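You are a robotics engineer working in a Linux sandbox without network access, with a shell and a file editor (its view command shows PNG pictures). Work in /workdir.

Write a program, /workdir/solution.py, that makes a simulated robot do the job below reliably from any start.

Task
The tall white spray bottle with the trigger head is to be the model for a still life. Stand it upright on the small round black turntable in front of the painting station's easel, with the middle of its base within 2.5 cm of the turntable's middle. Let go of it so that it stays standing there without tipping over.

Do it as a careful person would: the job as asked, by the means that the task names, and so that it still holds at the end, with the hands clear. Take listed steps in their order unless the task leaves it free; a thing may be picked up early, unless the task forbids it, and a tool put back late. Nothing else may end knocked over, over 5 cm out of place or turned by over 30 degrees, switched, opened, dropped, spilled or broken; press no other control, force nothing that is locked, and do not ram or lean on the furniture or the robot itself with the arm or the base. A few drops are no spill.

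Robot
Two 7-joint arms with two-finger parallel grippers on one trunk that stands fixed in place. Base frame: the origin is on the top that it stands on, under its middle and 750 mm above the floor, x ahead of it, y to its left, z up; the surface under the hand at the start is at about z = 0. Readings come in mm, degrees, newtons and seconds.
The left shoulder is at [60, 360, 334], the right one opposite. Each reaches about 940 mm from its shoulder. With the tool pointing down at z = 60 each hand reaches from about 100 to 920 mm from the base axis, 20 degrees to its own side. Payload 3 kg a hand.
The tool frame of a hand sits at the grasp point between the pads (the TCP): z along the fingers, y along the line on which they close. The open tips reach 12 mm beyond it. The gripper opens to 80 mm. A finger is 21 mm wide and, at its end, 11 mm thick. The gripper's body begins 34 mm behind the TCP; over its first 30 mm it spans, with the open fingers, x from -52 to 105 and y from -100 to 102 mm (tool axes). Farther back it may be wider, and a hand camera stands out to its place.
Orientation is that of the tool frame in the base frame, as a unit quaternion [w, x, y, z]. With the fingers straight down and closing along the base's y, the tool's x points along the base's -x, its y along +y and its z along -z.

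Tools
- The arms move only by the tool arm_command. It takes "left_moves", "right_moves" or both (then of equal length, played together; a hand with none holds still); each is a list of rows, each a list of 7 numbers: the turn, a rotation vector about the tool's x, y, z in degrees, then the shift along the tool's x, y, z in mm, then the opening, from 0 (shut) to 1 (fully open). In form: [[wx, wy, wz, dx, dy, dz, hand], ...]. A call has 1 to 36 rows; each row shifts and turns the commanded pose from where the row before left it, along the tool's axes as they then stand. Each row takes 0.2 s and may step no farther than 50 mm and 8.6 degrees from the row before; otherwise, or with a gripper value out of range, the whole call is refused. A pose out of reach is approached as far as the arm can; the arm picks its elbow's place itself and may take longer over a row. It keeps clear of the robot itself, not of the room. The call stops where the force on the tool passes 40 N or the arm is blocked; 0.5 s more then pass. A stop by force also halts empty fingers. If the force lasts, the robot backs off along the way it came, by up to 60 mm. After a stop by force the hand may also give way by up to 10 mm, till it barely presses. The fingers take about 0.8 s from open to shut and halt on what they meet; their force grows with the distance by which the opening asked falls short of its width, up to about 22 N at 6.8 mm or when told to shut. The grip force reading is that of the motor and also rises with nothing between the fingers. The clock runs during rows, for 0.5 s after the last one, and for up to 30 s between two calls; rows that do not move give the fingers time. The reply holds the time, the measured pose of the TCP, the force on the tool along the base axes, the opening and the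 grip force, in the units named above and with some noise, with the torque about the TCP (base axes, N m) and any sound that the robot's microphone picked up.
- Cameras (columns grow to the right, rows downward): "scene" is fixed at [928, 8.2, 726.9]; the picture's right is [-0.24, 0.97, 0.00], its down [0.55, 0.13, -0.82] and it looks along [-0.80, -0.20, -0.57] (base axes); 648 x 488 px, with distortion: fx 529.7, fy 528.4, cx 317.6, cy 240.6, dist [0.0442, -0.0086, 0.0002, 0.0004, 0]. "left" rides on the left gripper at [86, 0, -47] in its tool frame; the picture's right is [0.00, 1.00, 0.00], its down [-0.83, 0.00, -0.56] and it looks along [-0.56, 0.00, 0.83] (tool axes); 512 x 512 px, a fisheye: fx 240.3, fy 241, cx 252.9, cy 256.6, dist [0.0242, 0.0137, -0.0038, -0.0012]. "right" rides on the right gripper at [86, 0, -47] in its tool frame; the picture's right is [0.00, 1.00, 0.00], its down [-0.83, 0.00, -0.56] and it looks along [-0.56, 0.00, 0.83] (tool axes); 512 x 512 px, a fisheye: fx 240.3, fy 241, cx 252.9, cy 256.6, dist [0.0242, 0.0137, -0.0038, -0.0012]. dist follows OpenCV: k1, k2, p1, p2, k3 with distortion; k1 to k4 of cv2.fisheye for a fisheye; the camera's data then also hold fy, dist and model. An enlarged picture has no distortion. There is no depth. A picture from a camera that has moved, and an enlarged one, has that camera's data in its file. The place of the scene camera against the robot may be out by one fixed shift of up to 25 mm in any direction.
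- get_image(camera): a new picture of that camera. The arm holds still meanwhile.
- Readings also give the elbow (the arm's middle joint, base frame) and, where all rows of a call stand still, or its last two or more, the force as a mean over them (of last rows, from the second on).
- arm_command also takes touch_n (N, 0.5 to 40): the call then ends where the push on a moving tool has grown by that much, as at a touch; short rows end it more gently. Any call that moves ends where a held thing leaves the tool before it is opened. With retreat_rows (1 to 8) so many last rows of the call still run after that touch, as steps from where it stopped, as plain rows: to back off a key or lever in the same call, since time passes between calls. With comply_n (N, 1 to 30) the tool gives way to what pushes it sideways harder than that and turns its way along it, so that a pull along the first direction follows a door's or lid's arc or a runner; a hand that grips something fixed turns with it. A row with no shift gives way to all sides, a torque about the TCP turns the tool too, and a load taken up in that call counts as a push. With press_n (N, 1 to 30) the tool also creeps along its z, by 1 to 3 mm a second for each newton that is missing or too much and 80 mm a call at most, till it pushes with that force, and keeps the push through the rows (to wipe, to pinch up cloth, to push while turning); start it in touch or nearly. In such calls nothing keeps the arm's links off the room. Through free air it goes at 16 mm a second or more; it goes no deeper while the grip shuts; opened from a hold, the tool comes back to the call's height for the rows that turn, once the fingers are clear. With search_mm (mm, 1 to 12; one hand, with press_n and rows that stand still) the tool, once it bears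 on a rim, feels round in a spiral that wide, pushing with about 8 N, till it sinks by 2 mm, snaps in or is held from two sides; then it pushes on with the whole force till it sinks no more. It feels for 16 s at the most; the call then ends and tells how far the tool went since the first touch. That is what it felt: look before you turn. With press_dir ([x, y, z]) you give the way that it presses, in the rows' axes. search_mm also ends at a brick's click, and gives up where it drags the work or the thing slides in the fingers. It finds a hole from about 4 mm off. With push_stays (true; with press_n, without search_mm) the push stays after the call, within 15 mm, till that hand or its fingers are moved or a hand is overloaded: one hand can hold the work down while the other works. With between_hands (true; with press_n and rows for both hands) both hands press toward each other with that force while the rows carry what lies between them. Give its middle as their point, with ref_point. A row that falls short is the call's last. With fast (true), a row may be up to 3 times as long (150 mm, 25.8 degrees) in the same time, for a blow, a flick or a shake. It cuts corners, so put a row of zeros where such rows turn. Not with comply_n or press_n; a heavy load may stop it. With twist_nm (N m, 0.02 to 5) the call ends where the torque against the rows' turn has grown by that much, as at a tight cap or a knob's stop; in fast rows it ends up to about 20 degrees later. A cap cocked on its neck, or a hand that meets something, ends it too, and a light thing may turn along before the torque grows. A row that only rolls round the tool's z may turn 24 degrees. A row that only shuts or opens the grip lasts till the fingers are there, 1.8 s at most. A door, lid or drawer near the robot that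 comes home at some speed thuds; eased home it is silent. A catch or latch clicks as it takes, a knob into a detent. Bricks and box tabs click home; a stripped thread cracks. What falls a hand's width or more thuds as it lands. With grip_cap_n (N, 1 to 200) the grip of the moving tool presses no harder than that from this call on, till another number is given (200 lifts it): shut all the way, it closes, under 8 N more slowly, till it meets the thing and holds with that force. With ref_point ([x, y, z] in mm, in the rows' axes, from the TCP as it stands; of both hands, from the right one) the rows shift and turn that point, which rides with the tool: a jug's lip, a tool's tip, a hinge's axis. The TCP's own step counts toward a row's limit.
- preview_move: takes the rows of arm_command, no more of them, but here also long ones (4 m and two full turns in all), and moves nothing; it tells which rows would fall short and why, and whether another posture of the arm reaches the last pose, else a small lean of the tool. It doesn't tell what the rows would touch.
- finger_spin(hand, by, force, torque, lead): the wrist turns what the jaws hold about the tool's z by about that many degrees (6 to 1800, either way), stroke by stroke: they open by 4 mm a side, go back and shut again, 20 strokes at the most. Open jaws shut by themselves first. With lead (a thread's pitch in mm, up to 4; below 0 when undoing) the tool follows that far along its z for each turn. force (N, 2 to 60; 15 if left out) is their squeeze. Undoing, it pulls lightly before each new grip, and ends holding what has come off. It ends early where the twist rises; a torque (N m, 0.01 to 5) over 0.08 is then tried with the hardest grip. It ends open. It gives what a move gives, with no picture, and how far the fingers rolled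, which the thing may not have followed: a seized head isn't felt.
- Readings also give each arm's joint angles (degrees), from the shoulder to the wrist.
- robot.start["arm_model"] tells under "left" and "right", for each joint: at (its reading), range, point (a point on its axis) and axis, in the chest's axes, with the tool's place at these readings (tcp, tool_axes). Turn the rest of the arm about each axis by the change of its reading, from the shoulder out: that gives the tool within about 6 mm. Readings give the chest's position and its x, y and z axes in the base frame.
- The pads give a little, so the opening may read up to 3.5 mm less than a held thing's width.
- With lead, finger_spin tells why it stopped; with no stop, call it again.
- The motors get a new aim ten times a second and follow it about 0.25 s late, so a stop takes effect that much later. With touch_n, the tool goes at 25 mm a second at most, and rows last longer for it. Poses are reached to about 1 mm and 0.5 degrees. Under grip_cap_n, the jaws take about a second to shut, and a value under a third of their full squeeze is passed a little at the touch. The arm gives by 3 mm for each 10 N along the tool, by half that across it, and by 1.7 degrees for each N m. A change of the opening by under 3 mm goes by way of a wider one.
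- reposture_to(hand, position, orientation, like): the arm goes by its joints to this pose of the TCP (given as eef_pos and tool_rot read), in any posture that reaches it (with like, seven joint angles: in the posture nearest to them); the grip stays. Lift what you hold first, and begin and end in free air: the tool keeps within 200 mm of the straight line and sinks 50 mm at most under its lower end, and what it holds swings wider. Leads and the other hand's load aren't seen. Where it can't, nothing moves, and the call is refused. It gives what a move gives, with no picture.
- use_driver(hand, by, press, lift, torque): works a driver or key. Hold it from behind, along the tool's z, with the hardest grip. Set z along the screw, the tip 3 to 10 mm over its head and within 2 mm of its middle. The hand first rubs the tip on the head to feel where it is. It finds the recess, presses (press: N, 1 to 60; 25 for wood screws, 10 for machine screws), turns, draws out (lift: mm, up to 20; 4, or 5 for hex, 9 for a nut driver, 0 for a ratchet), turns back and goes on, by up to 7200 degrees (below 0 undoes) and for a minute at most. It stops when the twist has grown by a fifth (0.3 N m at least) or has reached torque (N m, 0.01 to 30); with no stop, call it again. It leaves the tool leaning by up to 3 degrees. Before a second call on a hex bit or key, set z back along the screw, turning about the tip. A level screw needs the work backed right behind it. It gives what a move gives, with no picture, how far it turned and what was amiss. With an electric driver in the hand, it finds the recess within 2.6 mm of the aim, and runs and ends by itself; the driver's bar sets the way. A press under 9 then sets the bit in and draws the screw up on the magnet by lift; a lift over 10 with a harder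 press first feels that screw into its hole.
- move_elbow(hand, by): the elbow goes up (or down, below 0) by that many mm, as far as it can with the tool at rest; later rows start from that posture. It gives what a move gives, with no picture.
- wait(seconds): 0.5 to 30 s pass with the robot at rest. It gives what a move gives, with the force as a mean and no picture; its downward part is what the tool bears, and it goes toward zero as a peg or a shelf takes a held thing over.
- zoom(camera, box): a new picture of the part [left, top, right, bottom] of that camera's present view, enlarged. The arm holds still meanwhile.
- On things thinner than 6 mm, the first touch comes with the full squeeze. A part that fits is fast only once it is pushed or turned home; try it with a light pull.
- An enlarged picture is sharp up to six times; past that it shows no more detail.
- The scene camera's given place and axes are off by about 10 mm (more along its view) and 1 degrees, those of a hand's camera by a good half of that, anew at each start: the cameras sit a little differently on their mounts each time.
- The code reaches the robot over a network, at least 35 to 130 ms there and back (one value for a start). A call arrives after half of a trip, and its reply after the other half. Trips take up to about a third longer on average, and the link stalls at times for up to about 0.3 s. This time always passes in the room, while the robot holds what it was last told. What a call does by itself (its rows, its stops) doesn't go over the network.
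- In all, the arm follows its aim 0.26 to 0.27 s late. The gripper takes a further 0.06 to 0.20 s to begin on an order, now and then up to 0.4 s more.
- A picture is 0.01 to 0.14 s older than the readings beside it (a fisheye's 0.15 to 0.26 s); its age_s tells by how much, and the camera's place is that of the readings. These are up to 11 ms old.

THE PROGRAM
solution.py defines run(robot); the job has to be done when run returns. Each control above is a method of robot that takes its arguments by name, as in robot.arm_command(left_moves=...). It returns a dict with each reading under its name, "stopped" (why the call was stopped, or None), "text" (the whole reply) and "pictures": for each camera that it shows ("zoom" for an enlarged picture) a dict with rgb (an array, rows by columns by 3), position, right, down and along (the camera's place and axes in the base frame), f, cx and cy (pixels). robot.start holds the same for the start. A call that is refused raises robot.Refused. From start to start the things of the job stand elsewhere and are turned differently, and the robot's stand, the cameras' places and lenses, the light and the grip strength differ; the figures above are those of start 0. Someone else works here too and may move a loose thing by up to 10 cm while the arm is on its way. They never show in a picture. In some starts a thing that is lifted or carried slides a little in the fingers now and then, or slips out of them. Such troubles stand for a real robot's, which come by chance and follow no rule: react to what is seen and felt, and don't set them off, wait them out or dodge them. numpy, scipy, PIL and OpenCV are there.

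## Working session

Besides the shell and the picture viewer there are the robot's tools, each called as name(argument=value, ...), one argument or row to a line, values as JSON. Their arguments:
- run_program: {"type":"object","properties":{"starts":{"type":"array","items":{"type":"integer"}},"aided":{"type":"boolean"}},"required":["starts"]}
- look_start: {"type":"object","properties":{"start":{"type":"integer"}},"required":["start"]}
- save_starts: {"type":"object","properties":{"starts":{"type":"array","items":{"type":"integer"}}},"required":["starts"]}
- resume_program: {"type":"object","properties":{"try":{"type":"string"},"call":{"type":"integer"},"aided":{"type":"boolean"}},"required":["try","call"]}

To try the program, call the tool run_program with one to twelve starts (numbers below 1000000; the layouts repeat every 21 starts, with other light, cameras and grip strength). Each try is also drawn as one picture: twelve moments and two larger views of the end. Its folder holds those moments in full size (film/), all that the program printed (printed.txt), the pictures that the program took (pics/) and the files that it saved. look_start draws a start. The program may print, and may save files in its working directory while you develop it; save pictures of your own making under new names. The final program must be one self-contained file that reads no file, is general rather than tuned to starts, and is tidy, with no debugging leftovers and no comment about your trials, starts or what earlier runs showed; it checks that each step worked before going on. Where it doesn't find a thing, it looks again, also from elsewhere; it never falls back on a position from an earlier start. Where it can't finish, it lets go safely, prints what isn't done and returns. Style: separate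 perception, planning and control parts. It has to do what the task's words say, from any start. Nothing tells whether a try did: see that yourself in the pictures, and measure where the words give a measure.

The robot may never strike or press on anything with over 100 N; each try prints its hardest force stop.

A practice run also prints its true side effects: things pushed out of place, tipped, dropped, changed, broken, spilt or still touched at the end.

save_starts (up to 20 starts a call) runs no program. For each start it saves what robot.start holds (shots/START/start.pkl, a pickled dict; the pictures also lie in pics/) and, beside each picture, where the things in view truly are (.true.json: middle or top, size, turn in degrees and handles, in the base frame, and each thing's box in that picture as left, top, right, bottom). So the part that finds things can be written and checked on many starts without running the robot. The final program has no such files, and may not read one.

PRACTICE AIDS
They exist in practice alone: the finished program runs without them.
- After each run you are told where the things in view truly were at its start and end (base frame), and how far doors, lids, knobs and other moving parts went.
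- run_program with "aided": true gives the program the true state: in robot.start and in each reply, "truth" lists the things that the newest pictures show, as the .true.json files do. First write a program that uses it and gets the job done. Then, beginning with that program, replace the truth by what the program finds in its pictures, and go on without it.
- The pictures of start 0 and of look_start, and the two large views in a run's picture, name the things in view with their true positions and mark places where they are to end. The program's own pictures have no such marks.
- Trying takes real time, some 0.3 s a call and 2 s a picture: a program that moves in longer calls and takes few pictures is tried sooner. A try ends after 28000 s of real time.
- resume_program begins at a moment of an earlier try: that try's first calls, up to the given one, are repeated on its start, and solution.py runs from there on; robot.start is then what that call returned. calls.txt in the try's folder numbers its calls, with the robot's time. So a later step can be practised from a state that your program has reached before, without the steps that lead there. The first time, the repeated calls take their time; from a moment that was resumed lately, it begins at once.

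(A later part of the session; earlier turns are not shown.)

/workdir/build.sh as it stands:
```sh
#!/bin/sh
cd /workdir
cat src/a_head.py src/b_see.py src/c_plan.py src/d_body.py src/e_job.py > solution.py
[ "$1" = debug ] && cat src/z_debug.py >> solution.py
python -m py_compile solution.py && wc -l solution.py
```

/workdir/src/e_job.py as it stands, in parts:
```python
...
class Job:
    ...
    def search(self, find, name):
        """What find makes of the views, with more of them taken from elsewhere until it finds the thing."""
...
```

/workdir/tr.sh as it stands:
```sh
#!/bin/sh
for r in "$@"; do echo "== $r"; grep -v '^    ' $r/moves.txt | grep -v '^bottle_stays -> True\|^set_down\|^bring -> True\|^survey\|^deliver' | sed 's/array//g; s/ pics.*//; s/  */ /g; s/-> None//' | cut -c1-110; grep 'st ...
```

run_program(
  starts=[12,16,17,18,19,20,13,5],
  aided=true,
)

```text
start 12: the program ran to its end; ended at 201 s after 139 calls; force stops 0; side effects: none; picture: runs/026_start12/film.png
truly, at the start (base frame, mm): spray bottle middle [172.0, -138.0, 135.0], turned -90.0 degrees; turntable top [436.0, 118.0, 65.0], turned -90.0 degrees; canvas panel middle [627.0, 71.0, 220.0], turned -105.0 degrees; black selector knob middle [694.0, -39.0, 320.0], turned to 160.0 degrees (shut 0.0, open 280.0); black turntable middle [436.0, 118.0, 63.0], turned to -0.0 degrees (shut 0.0, open 360.0); painting station middle [544.0, 42.0, 182.0], turned -105.0 degrees; white jog knob middle [655.0, -25.0, 118.0], turned to -0.0 degrees (shut -90.0, open 90.0); red start button middle [682.0, -40.0, 111.0], slid to -0.0 (shut 0.0, open 3.0); paint brush middle [577.0, -177.0, 3.0], turned 18.0 degrees; spray bottle trigger middle [172.0, -102.0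, 225.0], turned to -0.0 degrees (shut 0.0, open 20.0)
truly, at the end (base frame, mm): spray bottle middle [438.0, 119.0, 200.0], turned -168.0 degrees; turntable top [436.0, 118.0, 65.0], turned -85.0 degrees; spray bottle trigger middle [473.0, 127.0, 290.0], turned to -0.0 degrees (shut 0.0, open 20.0)
truly, parts that move: black selector knob turns from 0 (shut) to 280 (open) degrees: 160 at the start, 160 to 160 on the way, 160 at the end; black turntable turns from 0 (shut) to 360 (open) degrees: -0 at the start, -0 to 5.1 on the way, 5.1 at the end; white jog knob turns from -90 (shut) to 90 (open) degrees: -0 at the start, -0 to -0 on the way, -0 at the end; red start button slides from 0 (shut) to 3 (open) mm: -0 at the start, -0 to -0 on the way, -0 at the end; spray bottle trigger turns from 0 (shut) to 20 (open) degrees: -0 at the start, -0 to -0 on the way, -0 at the end
Done: the spray bottle stands in the middle of the turntable.

start 16: the program ran to its end; ended at 199 s after 126 calls; force stops 0; side effects: none; picture: runs/026_start16/film.png
truly, at the start (base frame, mm): spray bottle middle [110.0, -88.0, 135.0], turned -90.0 degrees; turntable top [436.0, 118.0, 65.0], turned -90.0 degrees; black selector knob middle [694.0, -39.0, 320.0], turned to 160.0 degrees (shut 0.0, open 280.0); canvas panel middle [627.0, 71.0, 220.0], turned -105.0 degrees; white jog knob middle [655.0, -25.0, 118.0], turned to -0.0 degrees (shut -90.0, open 90.0); red start button middle [682.0, -40.0, 111.0], slid to -0.0 (shut 0.0, open 3.0); paint brush middle [577.0, -177.0, 3.0], turned 18.0 degrees; rinse glass middle [385.0, -74.0, 29.0], turned -105.0 degrees; painting station middle [544.0, 42.0, 182.0], turned -105.0 degrees; black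 turntable middle [436.0, 118.0, 63.0], turned to -0.0 degrees (shut 0.0, open 360.0); spray bottle trigger middle [110.0, -52.0, 225.0], turned to -0.0 degrees (shut 0.0, open 20.0)
truly, at the end (base frame, mm): spray bottle middle [434.0, 118.0, 200.0], turned -15.0 degrees; turntable top [436.0, 118.0, 65.0], turned -90.0 degrees; spray bottle trigger middle [398.0, 128.0, 290.0], turned to -0.0 degrees (shut 0.0, open 20.0)
truly, parts that move: black selector knob turns from 0 (shut) to 280 (open) degrees: 160 at the start, 160 to 160 on the way, 160 at the end; white jog knob turns from -90 (shut) to 90 (open) degrees: -0 at the start, -0 to -0 on the way, -0 at the end; red start button slides from 0 (shut) to 3 (open) mm: -0 at the start, -0 to -0 on the way, -0 at the end; black turntable turns from 0 (shut) to 360 (open) degrees: -0 at the start, -0.1 to -0 on the way, -0.1 at the end; spray bottle trigger turns from 0 (shut) to 20 (open) degrees: -0 at the start, -0 to -0 on the way, -0 at the end
Done: the spray bottle stands in the middle of the turntable.

start 17: the program ran to its end; ended at 189 s after 130 calls; force stops 0; side effects: none; picture: runs/026_start17/film.png
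truly, at the start (base frame, mm): spray bottle middle [131.0, -33.0, 135.0], turned -90.0 degrees; turntable top [386.0, 118.0, 65.0], turned -90.0 degrees; black selector knob middle [644.0, -39.0, 320.0], turned to 160.0 degrees (shut 0.0, open 280.0); canvas panel middle [577.0, 71.0, 220.0], turned -105.0 degrees; white jog knob middle [605.0, -25.0, 118.0], turned to -0.0 degrees (shut -90.0, open 90.0); red start button middle [632.0, -40.0, 111.0], slid to -0.0 (shut 0.0, open 3.0); motor power switch middle [607.0, -24.0, 97.0], slid to 5.0 (shut 0.0, open 5.0); painting station middle [494.0, 42.0, 182.0], turned -105.0 degrees; black turntable middle [386.0, 118.0, 63.0], turned to -0.0 degrees (shut 0.0, open 360.0); paint brush middle [527.0, -177.0, 3.0], turned 18.0 degrees; rinse glass middle [335.0, -74.0, 29.0], turned -105.0 degrees
truly, at the end (base frame, mm): spray bottle middle [387.0, 119.0, 200.0], turned -177.0 degrees; turntable top [386.0, 118.0, 65.0], turned -93.0 degrees; spray bottle trigger middle [424.0, 121.0, 290.0], turned to -0.0 degrees (shut 0.0, open 20.0)
truly, parts that move: black selector knob turns from 0 (shut) to 280 (open) degrees: 160 at the start, 160 to 160 on the way, 160 at the end; white jog knob turns from -90 (shut) to 90 (open) degrees: -0 at the start, -0 to -0 on the way, -0 at the end; red start button slides from 0 (shut) to 3 (open) mm: -0 at the start, -0 to -0 on the way, -0 at the end; motor power switch slides from 0 (shut) to 5 (open) mm: 5 at the start, 5 to 5 on the way, 5 at the end; black turntable turns from 0 (shut) to 360 (open) degrees: -0 at the start, -3.5 to -0 on the way, -3.5 at the end; spray bottle trigger turns from 0 (shut) to 20 (open) degrees: -0 at the start, -0 to -0 on the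 way, -0 at the end
Done: the spray bottle stands in the middle of the turntable.

start 18: the program ran to its end; ended at 164 s after 109 calls; force stops 0; side effects: none; picture: runs/026_start18/film.png
truly, at the start (base frame, mm): spray bottle middle [109.0, -43.0, 135.0], turned -90.0 degrees; turntable top [436.0, 118.0, 65.0], turned -90.0 degrees; black selector knob middle [694.0, -39.0, 320.0], turned to 160.0 degrees (shut 0.0, open 280.0); canvas panel middle [627.0, 71.0, 220.0], turned -105.0 degrees; red start button middle [682.0, -40.0, 111.0], slid to -0.0 (shut 0.0, open 3.0); white jog knob middle [655.0, -25.0, 118.0], turned to -0.0 degrees (shut -90.0, open 90.0); painting station middle [544.0, 42.0, 182.0], turned -105.0 degrees; paint brush middle [577.0, -177.0, 3.0], turned 18.0 degrees; black turntable middle [436.0, 118.0, 63.0], turned to -0.0 degrees (shut 0.0, open 360.0)
truly, at the end (base frame, mm): spray bottle middle [434.0, 119.0, 200.0], turned -1.0 degrees; turntable top [436.0, 118.0, 65.0], turned -90.0 degrees; spray bottle trigger middle [397.0, 119.0, 290.0], turned to -0.0 degrees (shut 0.0, open 20.0)
truly, parts that move: black selector knob turns from 0 (shut) to 280 (open) degrees: 160 at the start, 160 to 160 on the way, 160 at the end; red start button slides from 0 (shut) to 3 (open) mm: -0 at the start, -0 to -0 on the way, -0 at the end; white jog knob turns from -90 (shut) to 90 (open) degrees: -0 at the start, -0 to -0 on the way, -0 at the end; black turntable turns from 0 (shut) to 360 (open) degrees: -0 at the start, -0 to 0.3 on the way, 0.3 at the end; spray bottle trigger turns from 0 (shut) to 20 (open) degrees: -0 at the start, -0 to -0 on the way, -0 at the end
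Done: the spray bottle stands in the middle of the turntable.

start 19: the program ran to its end; ended at 211 s after 153 calls; force stops 0; side effects: none; picture: runs/026_start19/film.png
truly, at the start (base frame, mm): spray bottle middle [247.0, -320.0, 135.0], turned -90.0 degrees; turntable top [436.0, 118.0, 65.0], turned -90.0 degrees; black selector knob middle [694.0, -39.0, 320.0], turned to 160.0 degrees (shut 0.0, open 280.0); canvas panel middle [627.0, 71.0, 220.0], turned -105.0 degrees; spray bottle trigger middle [247.0, -283.0, 225.0], turned to -0.0 degrees (shut 0.0, open 20.0); white jog knob middle [655.0, -25.0, 118.0], turned to -0.0 degrees (shut -90.0, open 90.0); painting station middle [544.0, 42.0, 182.0], turned -105.0 degrees; red start button middle [682.0, -40.0, 111.0], slid to -0.0 (shut 0.0, open 3.0); black turntable middle [436.0, 118.0, 63.0], turned to -0.0 degrees (shut 0.0, open 360.0); rinse glass middle [385.0, -74.0, 29.0], turned -105.0 degrees; mixing cup middle [600.0, -600.0, 26.0], turned -90.0 degrees; paint brush middle [577.0, -177.0, 3.0], turned 18.0 degrees; flat brush middle [320.0, -585.0, 4.0], turned -2.0 degrees
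truly, at the end (base frame, mm): spray bottle middle [437.0, 116.0, 200.0], turned -176.0 degrees; turntable top [436.0, 118.0, 65.0], turned -89.0 degrees; spray bottle trigger middle [473.0, 119.0, 290.0], turned to -0.0 degrees (shut 0.0, open 20.0)
truly, parts that move: black selector knob turns from 0 (shut) to 280 (open) degrees: 160 at the start, 160 to 160 on the way, 160 at the end; spray bottle trigger turns from 0 (shut) to 20 (open) degrees: -0 at the start, -0 to -0 on the way, -0 at the end; white jog knob turns from -90 (shut) to 90 (open) degrees: -0 at the start, -0 to -0 on the way, -0 at the end; red start button slides from 0 (shut) to 3 (open) mm: -0 at the start, -0 to -0 on the way, -0 at the end; black turntable turns from 0 (shut) to 360 (open) degrees: -0 at the start, -0 to 1.1 on the way, 1.1 at the end
Done: the spray bottle stands in the middle of the turntable.

start 20: the program ran to its end; ended at 190 s after 136 calls; force stops 0; side effects: none; picture: runs/026_start20/film.png
truly, at the start (base frame, mm): spray bottle middle [170.0, 11.0, 135.0], turned -90.0 degrees; turntable top [436.0, 118.0, 65.0], turned -90.0 degrees; black selector knob middle [694.0, -39.0, 320.0], turned to 160.0 degrees (shut 0.0, open 280.0); canvas panel middle [627.0, 71.0, 220.0], turned -105.0 degrees; red start button middle [682.0, -40.0, 111.0], slid to -0.0 (shut 0.0, open 3.0); painting station middle [544.0, 42.0, 182.0], turned -105.0 degrees; black turntable middle [436.0, 118.0, 63.0], turned to -0.0 degrees (shut 0.0, open 360.0); paint brush middle [577.0, -177.0, 3.0], turned 18.0 degrees; spray bottle trigger middle [170.0, 48.0, 225.0], turned to -0.0 degrees (shut 0.0, open 20.0); rinse glass middle [385.0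, -74.0, 29.0], turned -105.0 degrees
truly, at the end (base frame, mm): spray bottle middle [434.0, 123.0, 200.0], turned -12.0 degrees; turntable top [436.0, 118.0, 65.0], turned -92.0 degrees; spray bottle trigger middle [398.0, 130.0, 290.0], turned to -0.0 degrees (shut 0.0, open 20.0)
truly, parts that move: black selector knob turns from 0 (shut) to 280 (open) degrees: 160 at the start, 160 to 160 on the way, 160 at the end; red start button slides from 0 (shut) to 3 (open) mm: -0 at the start, -0 to -0 on the way, -0 at the end; black turntable turns from 0 (shut) to 360 (open) degrees: -0 at the start, -1.7 to 0.1 on the way, -1.7 at the end; spray bottle trigger turns from 0 (shut) to 20 (open) degrees: -0 at the start, -0 to -0 on the way, -0 at the end
Done: the spray bottle stands in the middle of the turntable.

start 13: the program ran to its end; ended at 205 s after 137 calls; force stops 0; side effects: none; picture: runs/026_start13/film.png
truly, at the start (base frame, mm): spray bottle middle [83.0, -177.0, 135.0], turned -90.0 degrees; turntable top [436.0, 168.0, 65.0], turned -90.0 degrees; canvas panel middle [627.0, 121.0, 220.0], turned -105.0 degrees; black selector knob middle [694.0, 11.0, 320.0], turned to 160.0 degrees (shut 0.0, open 280.0); painting station middle [544.0, 92.0, 182.0], turned -105.0 degrees; black turntable middle [436.0, 168.0, 63.0], turned to -0.0 degrees (shut 0.0, open 360.0); white jog knob middle [655.0, 25.0, 118.0], turned to -0.0 degrees (shut -90.0, open 90.0); red start button middle [682.0, 10.0, 111.0], slid to -0.0 (shut 0.0, open 3.0); paint brush middle [577.0, -127.0, 3.0], turned 18.0 degrees; rinse glass middle [385.0, -24.0, 29.0], turned -105.0 degrees; spray bottle trigger middle [83.0, -140.0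, 225.0], turned to -0.0 degrees (shut 0.0, open 20.0)
truly, at the end (base frame, mm): spray bottle middle [432.0, 173.0, 200.0], turned -25.0 degrees; turntable top [436.0, 168.0, 65.0], turned -92.0 degrees; spray bottle trigger middle [398.0, 188.0, 290.0], turned to -0.0 degrees (shut 0.0, open 20.0)
truly, parts that move: black selector knob turns from 0 (shut) to 280 (open) degrees: 160 at the start, 160 to 160 on the way, 160 at the end; black turntable turns from 0 (shut) to 360 (open) degrees: -0 at the start, -2.1 to 1.1 on the way, -2.1 at the end; white jog knob turns from -90 (shut) to 90 (open) degrees: -0 at the start, -0 to -0 on the way, -0 at the end; red start button slides from 0 (shut) to 3 (open) mm: -0 at the start, -0 to -0 on the way, -0 at the end; spray bottle trigger turns from 0 (shut) to 20 (open) degrees: -0 at the start, -0 to -0 on the way, -0 at the end
Done: the spray bottle stands in the middle of the turntable.

start 5: the program ran to its end; ended at 239 s after 156 calls; force stops 0; side effects: none; picture: runs/026_start5/film.png
truly, at the start (base frame, mm): spray bottle middle [214.0, 130.0, 135.0], turned -90.0 degrees; turntable top [436.0, 168.0, 65.0], turned -90.0 degrees; canvas panel middle [627.0, 121.0, 220.0], turned -105.0 degrees; spray bottle trigger middle [214.0, 167.0, 225.0], turned to -0.0 degrees (shut 0.0, open 20.0); painting station middle [544.0, 92.0, 182.0], turned -105.0 degrees; black turntable middle [436.0, 168.0, 63.0], turned to -0.0 degrees (shut 0.0, open 360.0); rinse glass middle [385.0, -24.0, 29.0], turned -105.0 degrees
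truly, at the end (base frame, mm): spray bottle middle [435.0, 170.0, 200.0], turned -154.0 degrees; turntable top [436.0, 168.0, 65.0], turned -88.0 degrees; spray bottle trigger middle [468.0, 186.0, 290.0], turned to -0.0 degrees (shut 0.0, open 20.0)
truly, parts that move: spray bottle trigger turns from 0 (shut) to 20 (open) degrees: -0 at the start, -0 to -0 on the way, -0 at the end; black turntable turns from 0 (shut) to 360 (open) degrees: -0 at the start, -0 to 2.2 on the way, 2.2 at the end
Done: the spray bottle stands in the middle of the turntable.
```

```bash
cd /workdir && ./tr.sh runs/026_*; ./build.sh debug
```

```text
== runs/026_start12
locate_bottle  B[ 172.3 -141.9 0. ] 90 [96. 88. 97.]
FAKE [-98.5 17.3 0. ] 110
plan -> left neck turn -90 tilt 90 cost 24 B[ 73.8 -124.7 0. ] 90 
MOVED NOW
bottle_stays -> False B[ 73.8 -124.7 0. ] 90 [0. 0.]
take -> False B[ 73.8 -124.7 0. ] 90 
withdraw  B[ 172.3 -141. 0. ] 90 
locate_bottle  B[ 172.9 -141.9 0. ] 90 [95. 87.]
plan -> right neck turn -105 tilt 90 cost 19 B[ 172.9 -141.9 0. ] 90 
take -> True B[ 171.7 -139.4 0. ] 87 
withdraw  B[435.6 121.4 66. ] 5 
locate_bottle  B[435.9 119.5 66. ] 13 [94. 90.]
== runs/026_start13
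locate_bottle  B[ 82.6 -180.1 0. ] 92 [95. 96. 94. 95.]
FAKE [-36.7 16. 0. ] 150
plan -> left head turn 180 tilt 15 cost 18 B[ 45.9 -164.1 0. ] 92 
MOVED NOW
bottle_stays -> False B[ 45.9 -164.1 0. ] 92 [7. 0.]
take -> False B[ 45.9 -164.1 0. ] 92 
withdraw  B[ 82.4 -180. 0. ] 91 
locate_bottle  B[ 82.8 -180. 0. ] 92 [95. 93.]
plan -> left neck turn 90 tilt -84 cost 36 B[ 82.8 -180. 0. ] 92 
take -> True B[ 83.1 -178.1 0. ] 91 
withdraw  B[433.2 173.8 66. ] 150 
locate_bottle  B[432.5 171.7 66. ] 152 [94. 93.]
== runs/026_start16
locate_bottle  B[110.3 -91.9 0. ] 89 [96. 91. 96. 98.]
FAKE [14.1 14.1 0. ] 250
plan -> right neck turn -105 tilt 90 cost 19 B[124.4 -77.8 0. ] 89 
MOVED NOW
bottle_stays -> False B[124.4 -77.8 0. ] 89 [63. 11.]
take -> False B[124.4 -77.8 0. ] 89 
withdraw  B[110.1 -89.7 0. ] 89 
locate_bottle  B[110.1 -91.8 0. ] 89 [95. 90.]
plan -> left neck turn -105 tilt 90 cost 20 B[110.1 -91.8 0. ] 89 
take -> True B[109.5 -89.9 0. ] 90 
withdraw  B[434.5 117.2 66. ] 162 
locate_bottle  B[437. 120.8 66. ] 166 [93. 92.]
== runs/026_start17
locate_bottle  B[130.5 -36. 0. ] 89 [93. 90. 95. 94.]
FAKE [17.9 67.7 0. ] 250
plan -> right neck turn -120 tilt 90 cost 20 B[148.4 31.7 0. ] 89 
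MOVED NOW
bottle_stays -> False B[148.4 31.7 0. ] 89 [4. 1.]
take -> False B[148.4 31.7 0. ] 89 
withdraw  B[130.8 -34.4 0. ] 90 
locate_bottle  B[130.2 -37.3 0. ] 88 [94. 91.]
plan -> right neck turn -105 tilt 90 cost 18 B[130.2 -37.3 0. ] 88 
take -> True B[130.1 -33.6 0. ] 88 
withdraw  B[386.5 118.6 66. ] 4 
locate_bottle  B[384.3 119.4 66. ] 5 [94. 90.]
== runs/026_start18
locate_bottle  B[108.9 -46. 0. ] 89 [92. 91. 96. 97.]
FAKE [ 1.8 -19.9 0. ] 250
plan -> left neck turn -105 tilt 90 cost 27 B[110.7 -65.9 0. ] 89 
MOVED NOW
take -> True B[108.5 -46.1 0. ] 90 
withdraw  B[435.9 118.3 66. ] 177 
locate_bottle  B[436.1 121. 66. ] 180 [93. 93.]
== runs/026_start19
locate_bottle  B[ 245.3 -322.4 0. ] 87 [82. 91. 96.]
FAKE [ 40. -57.5 0. ] 150
plan -> right neck turn -105 tilt 90 cost 22 B[ 285.3 -379.8 0. ] 87 
MOVED NOW
bottle_stays -> False B[ 285.3 -379.8 0. ] 87 [0.]
take -> False B[ 285.3 -379.8 0. ] 87 
withdraw  B[ 247.1 -322.1 0. ] 92 
locate_bottle  B[ 247.2 -322.3 0. ] 90 [92. 97.]
plan -> right neck turn -105 tilt 90 cost 22 B[ 247.2 -322.3 0. ] 90 
take -> True B[ 245.3 -319. 0. ] 90 
withdraw  B[436.3 118.2 66. ] 3 
locate_bottle  B[434.2 118.3 66. ] 5 [93. 89.]
== runs/026_start20
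locate_bottle  B[169.9 9.2 0. ] 89 [95. 86. 96. 95.]
FAKE [-39.3 -7.4 0. ] 110
plan -> left neck turn -105 tilt 90 cost 19 B[130.6 1.7 0. ] 89 
MOVED NOW
bottle_stays -> False B[130.6 1.7 0. ] 89 [4. 0.]
take -> False B[130.6 1.7 0. ] 89 
withdraw  B[190.3 12. 0. ] 113 
locate_bottle  B[168.8 7.7 0. ] 89 [95. 86.]
plan -> left neck turn -105 tilt 90 cost 18 B[168.8 7.7 0. ] 89 
take -> True B[168.1 9. 0. ] 86 
withdraw  B[434.1 119.2 66. ] 161 
locate_bottle  B[435.4 125.3 66. ] 168 [94. 92.]
== runs/026_start5
locate_bottle  B[214. 128.5 0. ] 91 [93. 96. 88. 93.]
FAKE [-4.1 19.6 0. ] 110
plan -> right neck turn -120 tilt 90 cost 31 B[209.8 148.1 0. ] 91 
MOVED NOW
bottle_stays -> False B[209.8 148.1 0. ] 91 [53. 43.]
take -> False B[209.8 148.1 0. ] 91 
withdraw  B[214. 129.3 0. ] 91 
locate_bottle  B[211.9 128.2 0. ] 88 [94. 93.]
plan -> right neck turn -120 tilt 90 cost 22 B[211.9 128.2 0. ] 88 
take -> True B[215.4 129.6 0. ] 93 
withdraw  B[435.1 168.6 66. ] 28 
locate_bottle  B[432.7 170.3 66. ] 26 [92. 61. 96.]
1125 solution.py
```

```bash
cd /workdir && python - <<'EOF'
import glob,re
for f in sorted(glob.glob('runs/*/moves.txt')):
    part=None; held=False; ws=[]; out=[]
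    for l in open(f):
        if l.startswith('plan'):
            m=re.search(r'(neck|head)',l); part=m.group(1) if m else None
        if l.startswith('take -> True'): held=True; ws=[]
        elif held and l.startswith('    '):
            m=re.search(r'\[[-\d., ]+\] ([\d.]+) \[',l[l.index('err'):])
            m=re.findall(r'\] ([\d.]+) \[',l)
            if m: ws.append(m[-1])
        elif held and (l.startswith('set_down') or l.startswith('deliver')):
            out.append(f'{part} {min(map(float,ws))}-{max(map(float,ws))}' if ws else part); held=False
    if out: print(f.split('/')[1], out)
EOF
grep -l 'left the tool' runs/*/moves.txt runs/*/printed.txt 2>/dev/null
```

```text
014_start42 ['neck 30.1-30.2']
014_start44 ['neck 29.3-29.4']
014_start47 ['neck 29.4-29.4']
014_start53 ['head 23.6-23.6', 'neck 29.3-29.6']
014_start56 ['head 23.9-23.9', 'neck 30.1-30.1']
014_start61 ['neck 29.3-29.5']
015_start43 ['head 0.1-0.1', 'head 23.7-23.7', 'neck 29.5-30.2']
015_start45 ['neck 29.1-29.3']
015_start46 ['head 24.0-24.0', 'neck 29.9-29.9']
015_start48 ['neck 29.6-29.6']
015_start49 ['neck 29.8-29.8']
015_start50 ['neck 29.3-29.3']
015_start51 ['neck 29.2-29.5']
015_start52 ['neck 29.5-29.5']
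024_start75 ['neck 29.4-30.0']
024_start76 ['head 23.9-23.9', 'neck 29.2-29.2']
024_start78 ['head 0.1-0.1', 'head 0.1-0.1', 'head 23.6-23.6', 'neck 30.2-30.2']
024_start79 ['neck 29.3-29.5']
024_start80 ['neck 29.3-29.5']
024_start81 ['neck 29.6-29.6']
024_start83 ['neck 29.9-29.9']
026_start12 ['neck 29.4-29.4']
026_start13 ['neck 29.8-29.8']
026_start16 ['neck 28.9-28.9']
026_start17 ['neck 30.0-30.0']
026_start18 ['neck 29.1-29.1']
026_start19 ['neck 29.4-29.4']
026_start20 ['neck 29.5-29.5']
026_start5 ['neck 29.9-29.9']
runs/013_start4/moves.txt
runs/015_start43/moves.txt
runs/024_start78/moves.txt
runs/008_start1/printed.txt
runs/008_start16/printed.txt
runs/008_start3/printed.txt
runs/009_start3/printed.txt
runs/010_start1/printed.txt
```

```bash
cd /workdir && for f in runs/013_start4/moves.txt runs/008_start1/printed.txt runs/008_start16/printed.txt runs/008_start3/printed.txt runs/009_start3/printed.txt runs/010_start1/printed.txt; do echo == $f; grep -B3 -A1 'left the tool' $f | cut -c1-170 | head -14; done; ls runs | cut -d_ -f1 | uniq -c | tr '\n' ' '
```

```text
== runs/013_start4/moves.txt
124.8 r [ -14. -184.  291.  -90.  -14.] err [-0.7  0.4  0.2] [-0.1, -0.2, -8.2] 24.0 [-16.5, 86.4, 132.6, 166.8, -34.8, 101.5, -114.3] 
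126.8 r [  26. -158.  300.  -89.  -14.] err [-1.   0.4  0.9] [0.1, 0.0, -7.1] 24.0 [-22.0, 85.3, 131.6, 162.9, -37.1, 104.7, -123.7] 
129.7 r [ 132.  -86.  300. -104.  -14.] err [ 0.5 -0.1  0.8] [-0.4, -1.0, -7.3] 24.0 [-29.0, 82.8, 121.6, 150.9, -47.5, 107.1, -127.6] 
131.8 r [ 191.    2.  291. -118.  -14.] err [-13.8 -22.7   1. ] [0.0, 0.4, -0.5] 0.0 [-24.6, 77.2, 113.7, 139.8, -51.6, 102.9, -124.1] stopped in row 8 (right hand): the 
134.0 r [ 177.  -21.  294. -115.  -14.] err [0.  0.1 0.4] [0.1, 0.4, 0.3] 34.2 [-24.5, 77.1, 113.9, 139.6, -51.4, 103.1, -124.1] 
== runs/008_start1/printed.txt
   TRUE [13.0, -149.0, 135.0] -90.0 0 [0.0, 270.0]
29.9 r [  12. -146.  258.   90.   24.] [-0.8, 0.1, 0.2] [-0.01, 0.0, 0.02] 80.0  
   TRUE [13.0, -149.0, 135.0] -90.0 0 [0.0, 270.0]
35.6 r [  13. -148.  361.   90.   24.] [-0.1, -0.1, 0.0] [-0.04, 0.01, -0.02] 0.2 stopped in row 9 (right hand): the held thing left the tool; the commanded pose is now t
   TRUE [14.0, -147.0, 135.0] -91.0 0 [0.0, 270.0]
--
right joints allow a turn about the tool's z of: [140.0, -260.0]
chest position: [0.0, -0.2, 334.1]
chest axes: [[1.0, 0.0, 0.0], [0.0, 1.0, 0.0], [0.0, 0.0, 1.0]]
stopped in row 9 (right hand): the held thing left the tool; the commanded pose is now the measured one
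41.6 r [  12. -148.  432.   90.   24.] [-0.3, 0.3, 0.0] [-0.02, -0.02, 0.0] 79.5  
--
   TRUE [14.0, -147.0, 135.0] -91.0 0 [0.0, 270.0]
54.1 r [  14. -147.  255.   89.   24.] [-0.5, -0.2, -0.2] [-0.01, 0.0, -0.02] 79.5  
== runs/008_start16/printed.txt
   TRUE [110.0, -88.0, 135.0] -90.0 0 [0.0, 270.0]
31.7 r [110. -89. 256.  90.  14.] [-0.4, 0.3, 0.7] [-0.01, 0.0, -0.01] 80.0  
   TRUE [110.0, -88.0, 135.0] -90.0 0 [0.0, 270.0]
38.4 r [152. -61. 361. 102.  14.] [-0.8, -0.7, -0.7] [0.0, 0.01, -0.03] 0.0 stopped in row 13 (right hand): the held thing left the tool; the commanded pose is now the me
   TRUE [110.0, -86.0, 135.0] -90.0 0 [0.0, 270.0]
--
chest position: [0.1, 0.2, 333.9]
chest axes: [[1.0, 0.0001, 0.0], [-0.0001, 1.0, 0.0], [0.0, 0.0, 1.0]]
heard: thud
stopped in row 13 (right hand): the held thing left the tool; the commanded pose is now the measured one
44.2 r [152. -62. 431. 101.  14.] [-0.9, 0.9, -0.4] [0.0, -0.03, -0.03] 79.8  
== runs/008_start3/printed.txt
   TRUE [35.0, 143.0, 135.0] -90.0 0 [0.0, 270.0]
29.8 l [ 33. 140. 254. -90.  30.] [-0.1, 0.1, 0.3] [-0.01, 0.0, 0.02] 80.0  
   TRUE [35.0, 143.0, 135.0] -90.0 0 [0.0, 270.0]
35.3 l [ 33. 140. 350. -90.  30.] [-0.5, -0.1, 0.9] [0.02, 0.02, -0.01] 0.0 stopped in row 8 (left hand): the held thing left the tool; the commanded pose is now the meas
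   TRUE [32.0, 143.0, 135.0] -90.0 0 [0.0, 270.0]
--
left joints allow a turn about the tool's z of: [260.0, -140.0]
chest position: [0.1, -0.1, 334.0]
chest axes: [[1.0, 0.0, 0.0], [0.0, 1.0, 0.0], [0.0, 0.0, 1.0]]
stopped in row 8 (left hand): the held thing left the tool; the commanded pose is now the measured one
41.1 l [ 33. 140. 420. -90.  30.] [-0.1, -0.4, 0.1] [-0.04, -0.06, -0.01] 80.0  
--
   TRUE [32.0, 143.0, 135.0] -90.0 0 [0.0, 270.0]
53.2 l [ 32. 139. 252. -90.  30.] [-0.3, -0.2, 0.0] [-0.02, 0.04, -0.02] 80.0  
== runs/009_start3/printed.txt
37.9 [33.2, 140.3, 310.1] [0.3, -0.3, -7.1] 23.7 25.5 [33.0, 144.0, 182.0] 0 None
38.8 [33.9, 140.3, 316.3] [0.0, -0.8, -8.0] 23.7 25.1 [33.0, 144.0, 189.0] 0 None
39.7 [33.6, 139.6, 325.5] [0.5, -0.1, -1.1] 14.7 0.0 [33.0, 144.0, 135.0] 0 None
40.8 [33.4, 140.6, 330.4] [0.2, -0.4, -0.9] 0.1 18.1 [33.0, 144.0, 135.0] 0 stopped in row 1 (left hand): the held thing left the tool; the commanded pose is now the meas
41.7 [33.5, 140.5, 341.6] [0.3, -0.1, -0.3] 0.1 18.4 [33.0, 144.0, 135.0] 0 None
== runs/010_start1/printed.txt
32.2 [12.3, -146.8, 262.1] [0.1, 0.5, -8.3] 24.2 38.9 [13.0, -150.0, 140.0] 1 None
33.2 [11.8, -145.6, 275.8] [0.6, 0.1, -8.3] 24.2 39.3 [12.0, -149.0, 153.0] 0 None
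34.2 [11.7, -145.7, 284.0] [-1.6, -0.4, 2.8] 18.4 0.0 [12.0, -151.0, 136.0] 2 None
35.3 [11.5, -146.1, 285.3] [0.0, 0.1, 0.1] 0.0 30.6 [7.0, -151.0, 135.0] 0 stopped in row 1 (right hand): the held thing left the tool; the commanded pose is now the meas
36.3 [12.9, -146.7, 297.6] [-0.2, 0.9, 0.6] 0.0 30.6 [7.0, -151.0, 135.0] 0 None
      1 003       1 004       1 005       1 006       8 007       8 008       1 009       1 010       3 011       4 012       6 013       6 014       8 015       1 016       1 017       1 018       1 019       1 020       1 021       1 022       1 023       7 024       1 025       8 026 
```

```bash
cd /workdir && python - <<'EOF'
import glob,re
for f in sorted(glob.glob('runs/02[46]*/moves.txt'))+sorted(glob.glob('runs/01[45]*/moves.txt')):
    L=open(f).read().split('\n')
    out=[]
    for i,l in enumerate(L):
        if l.startswith('set_down'):
            p=L[i-1]
            n=re.findall(r'\[([^\]]*)\]',p)
            z=float(n[0].split()[2])+float(n[1].split()[2]); fz=float(n[2].split(',')[2])
            out.append(f'z {z:.1f} fz {fz}')
    print(f.split('/')[1], out)
EOF
sed -n '/take -> True/,/deliver/p' runs/026_start16/moves.txt | cut -c1-100
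```

```text
024_start75 ['z 261.9 fz 0.1']
024_start76 ['z 254.0 fz -7.5', 'z 262.3 fz -4.7']
024_start78 ['z 281.9 fz -7.3', 'z 260.0 fz -5.9']
024_start79 ['z 262.9 fz -5.8']
024_start80 ['z 263.0 fz -5.4']
024_start81 ['z 261.0 fz -4.4']
024_start83 ['z 260.0 fz -5.9']
026_start12 ['z 260.0 fz -4.5']
026_start13 ['z 259.0 fz -5.7']
026_start16 ['z 263.0 fz -4.1']
026_start17 ['z 259.1 fz -4.2']
026_start18 ['z 262.0 fz -5.4']
026_start19 ['z 259.9 fz -4.4']
026_start20 ['z 262.0 fz -5.5']
026_start5 ['z 260.0 fz -4.5']
014_start42 ['z 259.1 fz -5.4']
014_start44 ['z 261.9 fz -4.0']
014_start47 ['z 260.9 fz -5.6']
014_start53 ['z 258.0 fz -6.2', 'z 262.0 fz -5.3']
014_start56 ['z 253.8 fz -6.1', 'z 258.1 fz -5.3']
014_start61 ['z 261.7 fz -5.1']
015_start43 ['z 258.0 fz -7.4', 'z 262.0 fz -4.5']
015_start45 ['z 262.2 fz -7.0']
015_start46 ['z 258.0 fz -6.9', 'z 260.0 fz -4.2']
015_start48 ['z 258.9 fz -5.0']
015_start49 ['z 260.7 fz -4.9']
015_start50 ['z 260.0 fz -5.3']
015_start51 ['z 260.0 fz -3.7']
015_start52 ['z 261.0 fz -4.3']
take -> True B[109.5 -89.9   0. ] 90  pics 36 cpu 4
    157.0 l [106. -89. 296. -15.  90.] err [-0.3  0.3 -0.3] [-0.6, -0.8, -7.8] 28.9 [ 25.  29.  40. 
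    158.8 l [144. -80. 308. -10.  90.] err [-0.1 -0.5  0.9] [0.2, -0.2, -8.1] 28.9 [ 21.  26.  38. 1
    162.1 l [261.   2. 308.  20.  90.] err [0.1 0.4 1. ] [0.4, -0.4, -7.4] 28.9 [  5.  13.  28. 130.
    165.3 l [378.  84. 308.  50.  90.] err [ 0.1 -0.   0.5] [-0.3, 0.4, -7.1] 28.9 [ -6.   8.  18. 1
    167.8 l [435. 116. 296.  66.  90.] err [-0.3  0.3  0.8] [0.3, -0.5, -7.7] 28.9 [ -9.   8.  14. 1
bring -> True B[109.5 -89.9   0. ] 90  pics 36 cpu 1
    170.5 l [435. 116. 251.  66.  90.] err [-0.4 -0.7 11.5] [0.0, -0.9, -5.5] 28.9 [ -8.  13.  14. 1
    171.6 l [435. 115. 218.  66.  90.] err [ 0.  -0.2 45. ] [-0.2, 0.3, -4.1] 28.9 [ -8.  13.  14. 1
set_down -> None B[109.5 -89.9   0. ] 90  pics 36 cpu 0
    174.1 l [435. 116. 251.  66.  90.] err [ 0.1 -0.1 -0.1] [-0.1, -0.3, 1.4] 35.1 [ -8.  15.  14. 1
    176.4 l [435. 117. 246.  66.  90.] err [0.3 0.3 0. ] [-0.1, -0.6, -0.9] 46.2 [ -8.  16.  14. 136
    180.8 l [469. 193. 246.  66.  90.] err [0.4 0.3 0.1] [-0.1, -0.1, 0.1] 58.4 [-14.  20.   9. 129.
deliver -> None B[436.  118.5  66. ] 171  pics 36 cpu 1
```

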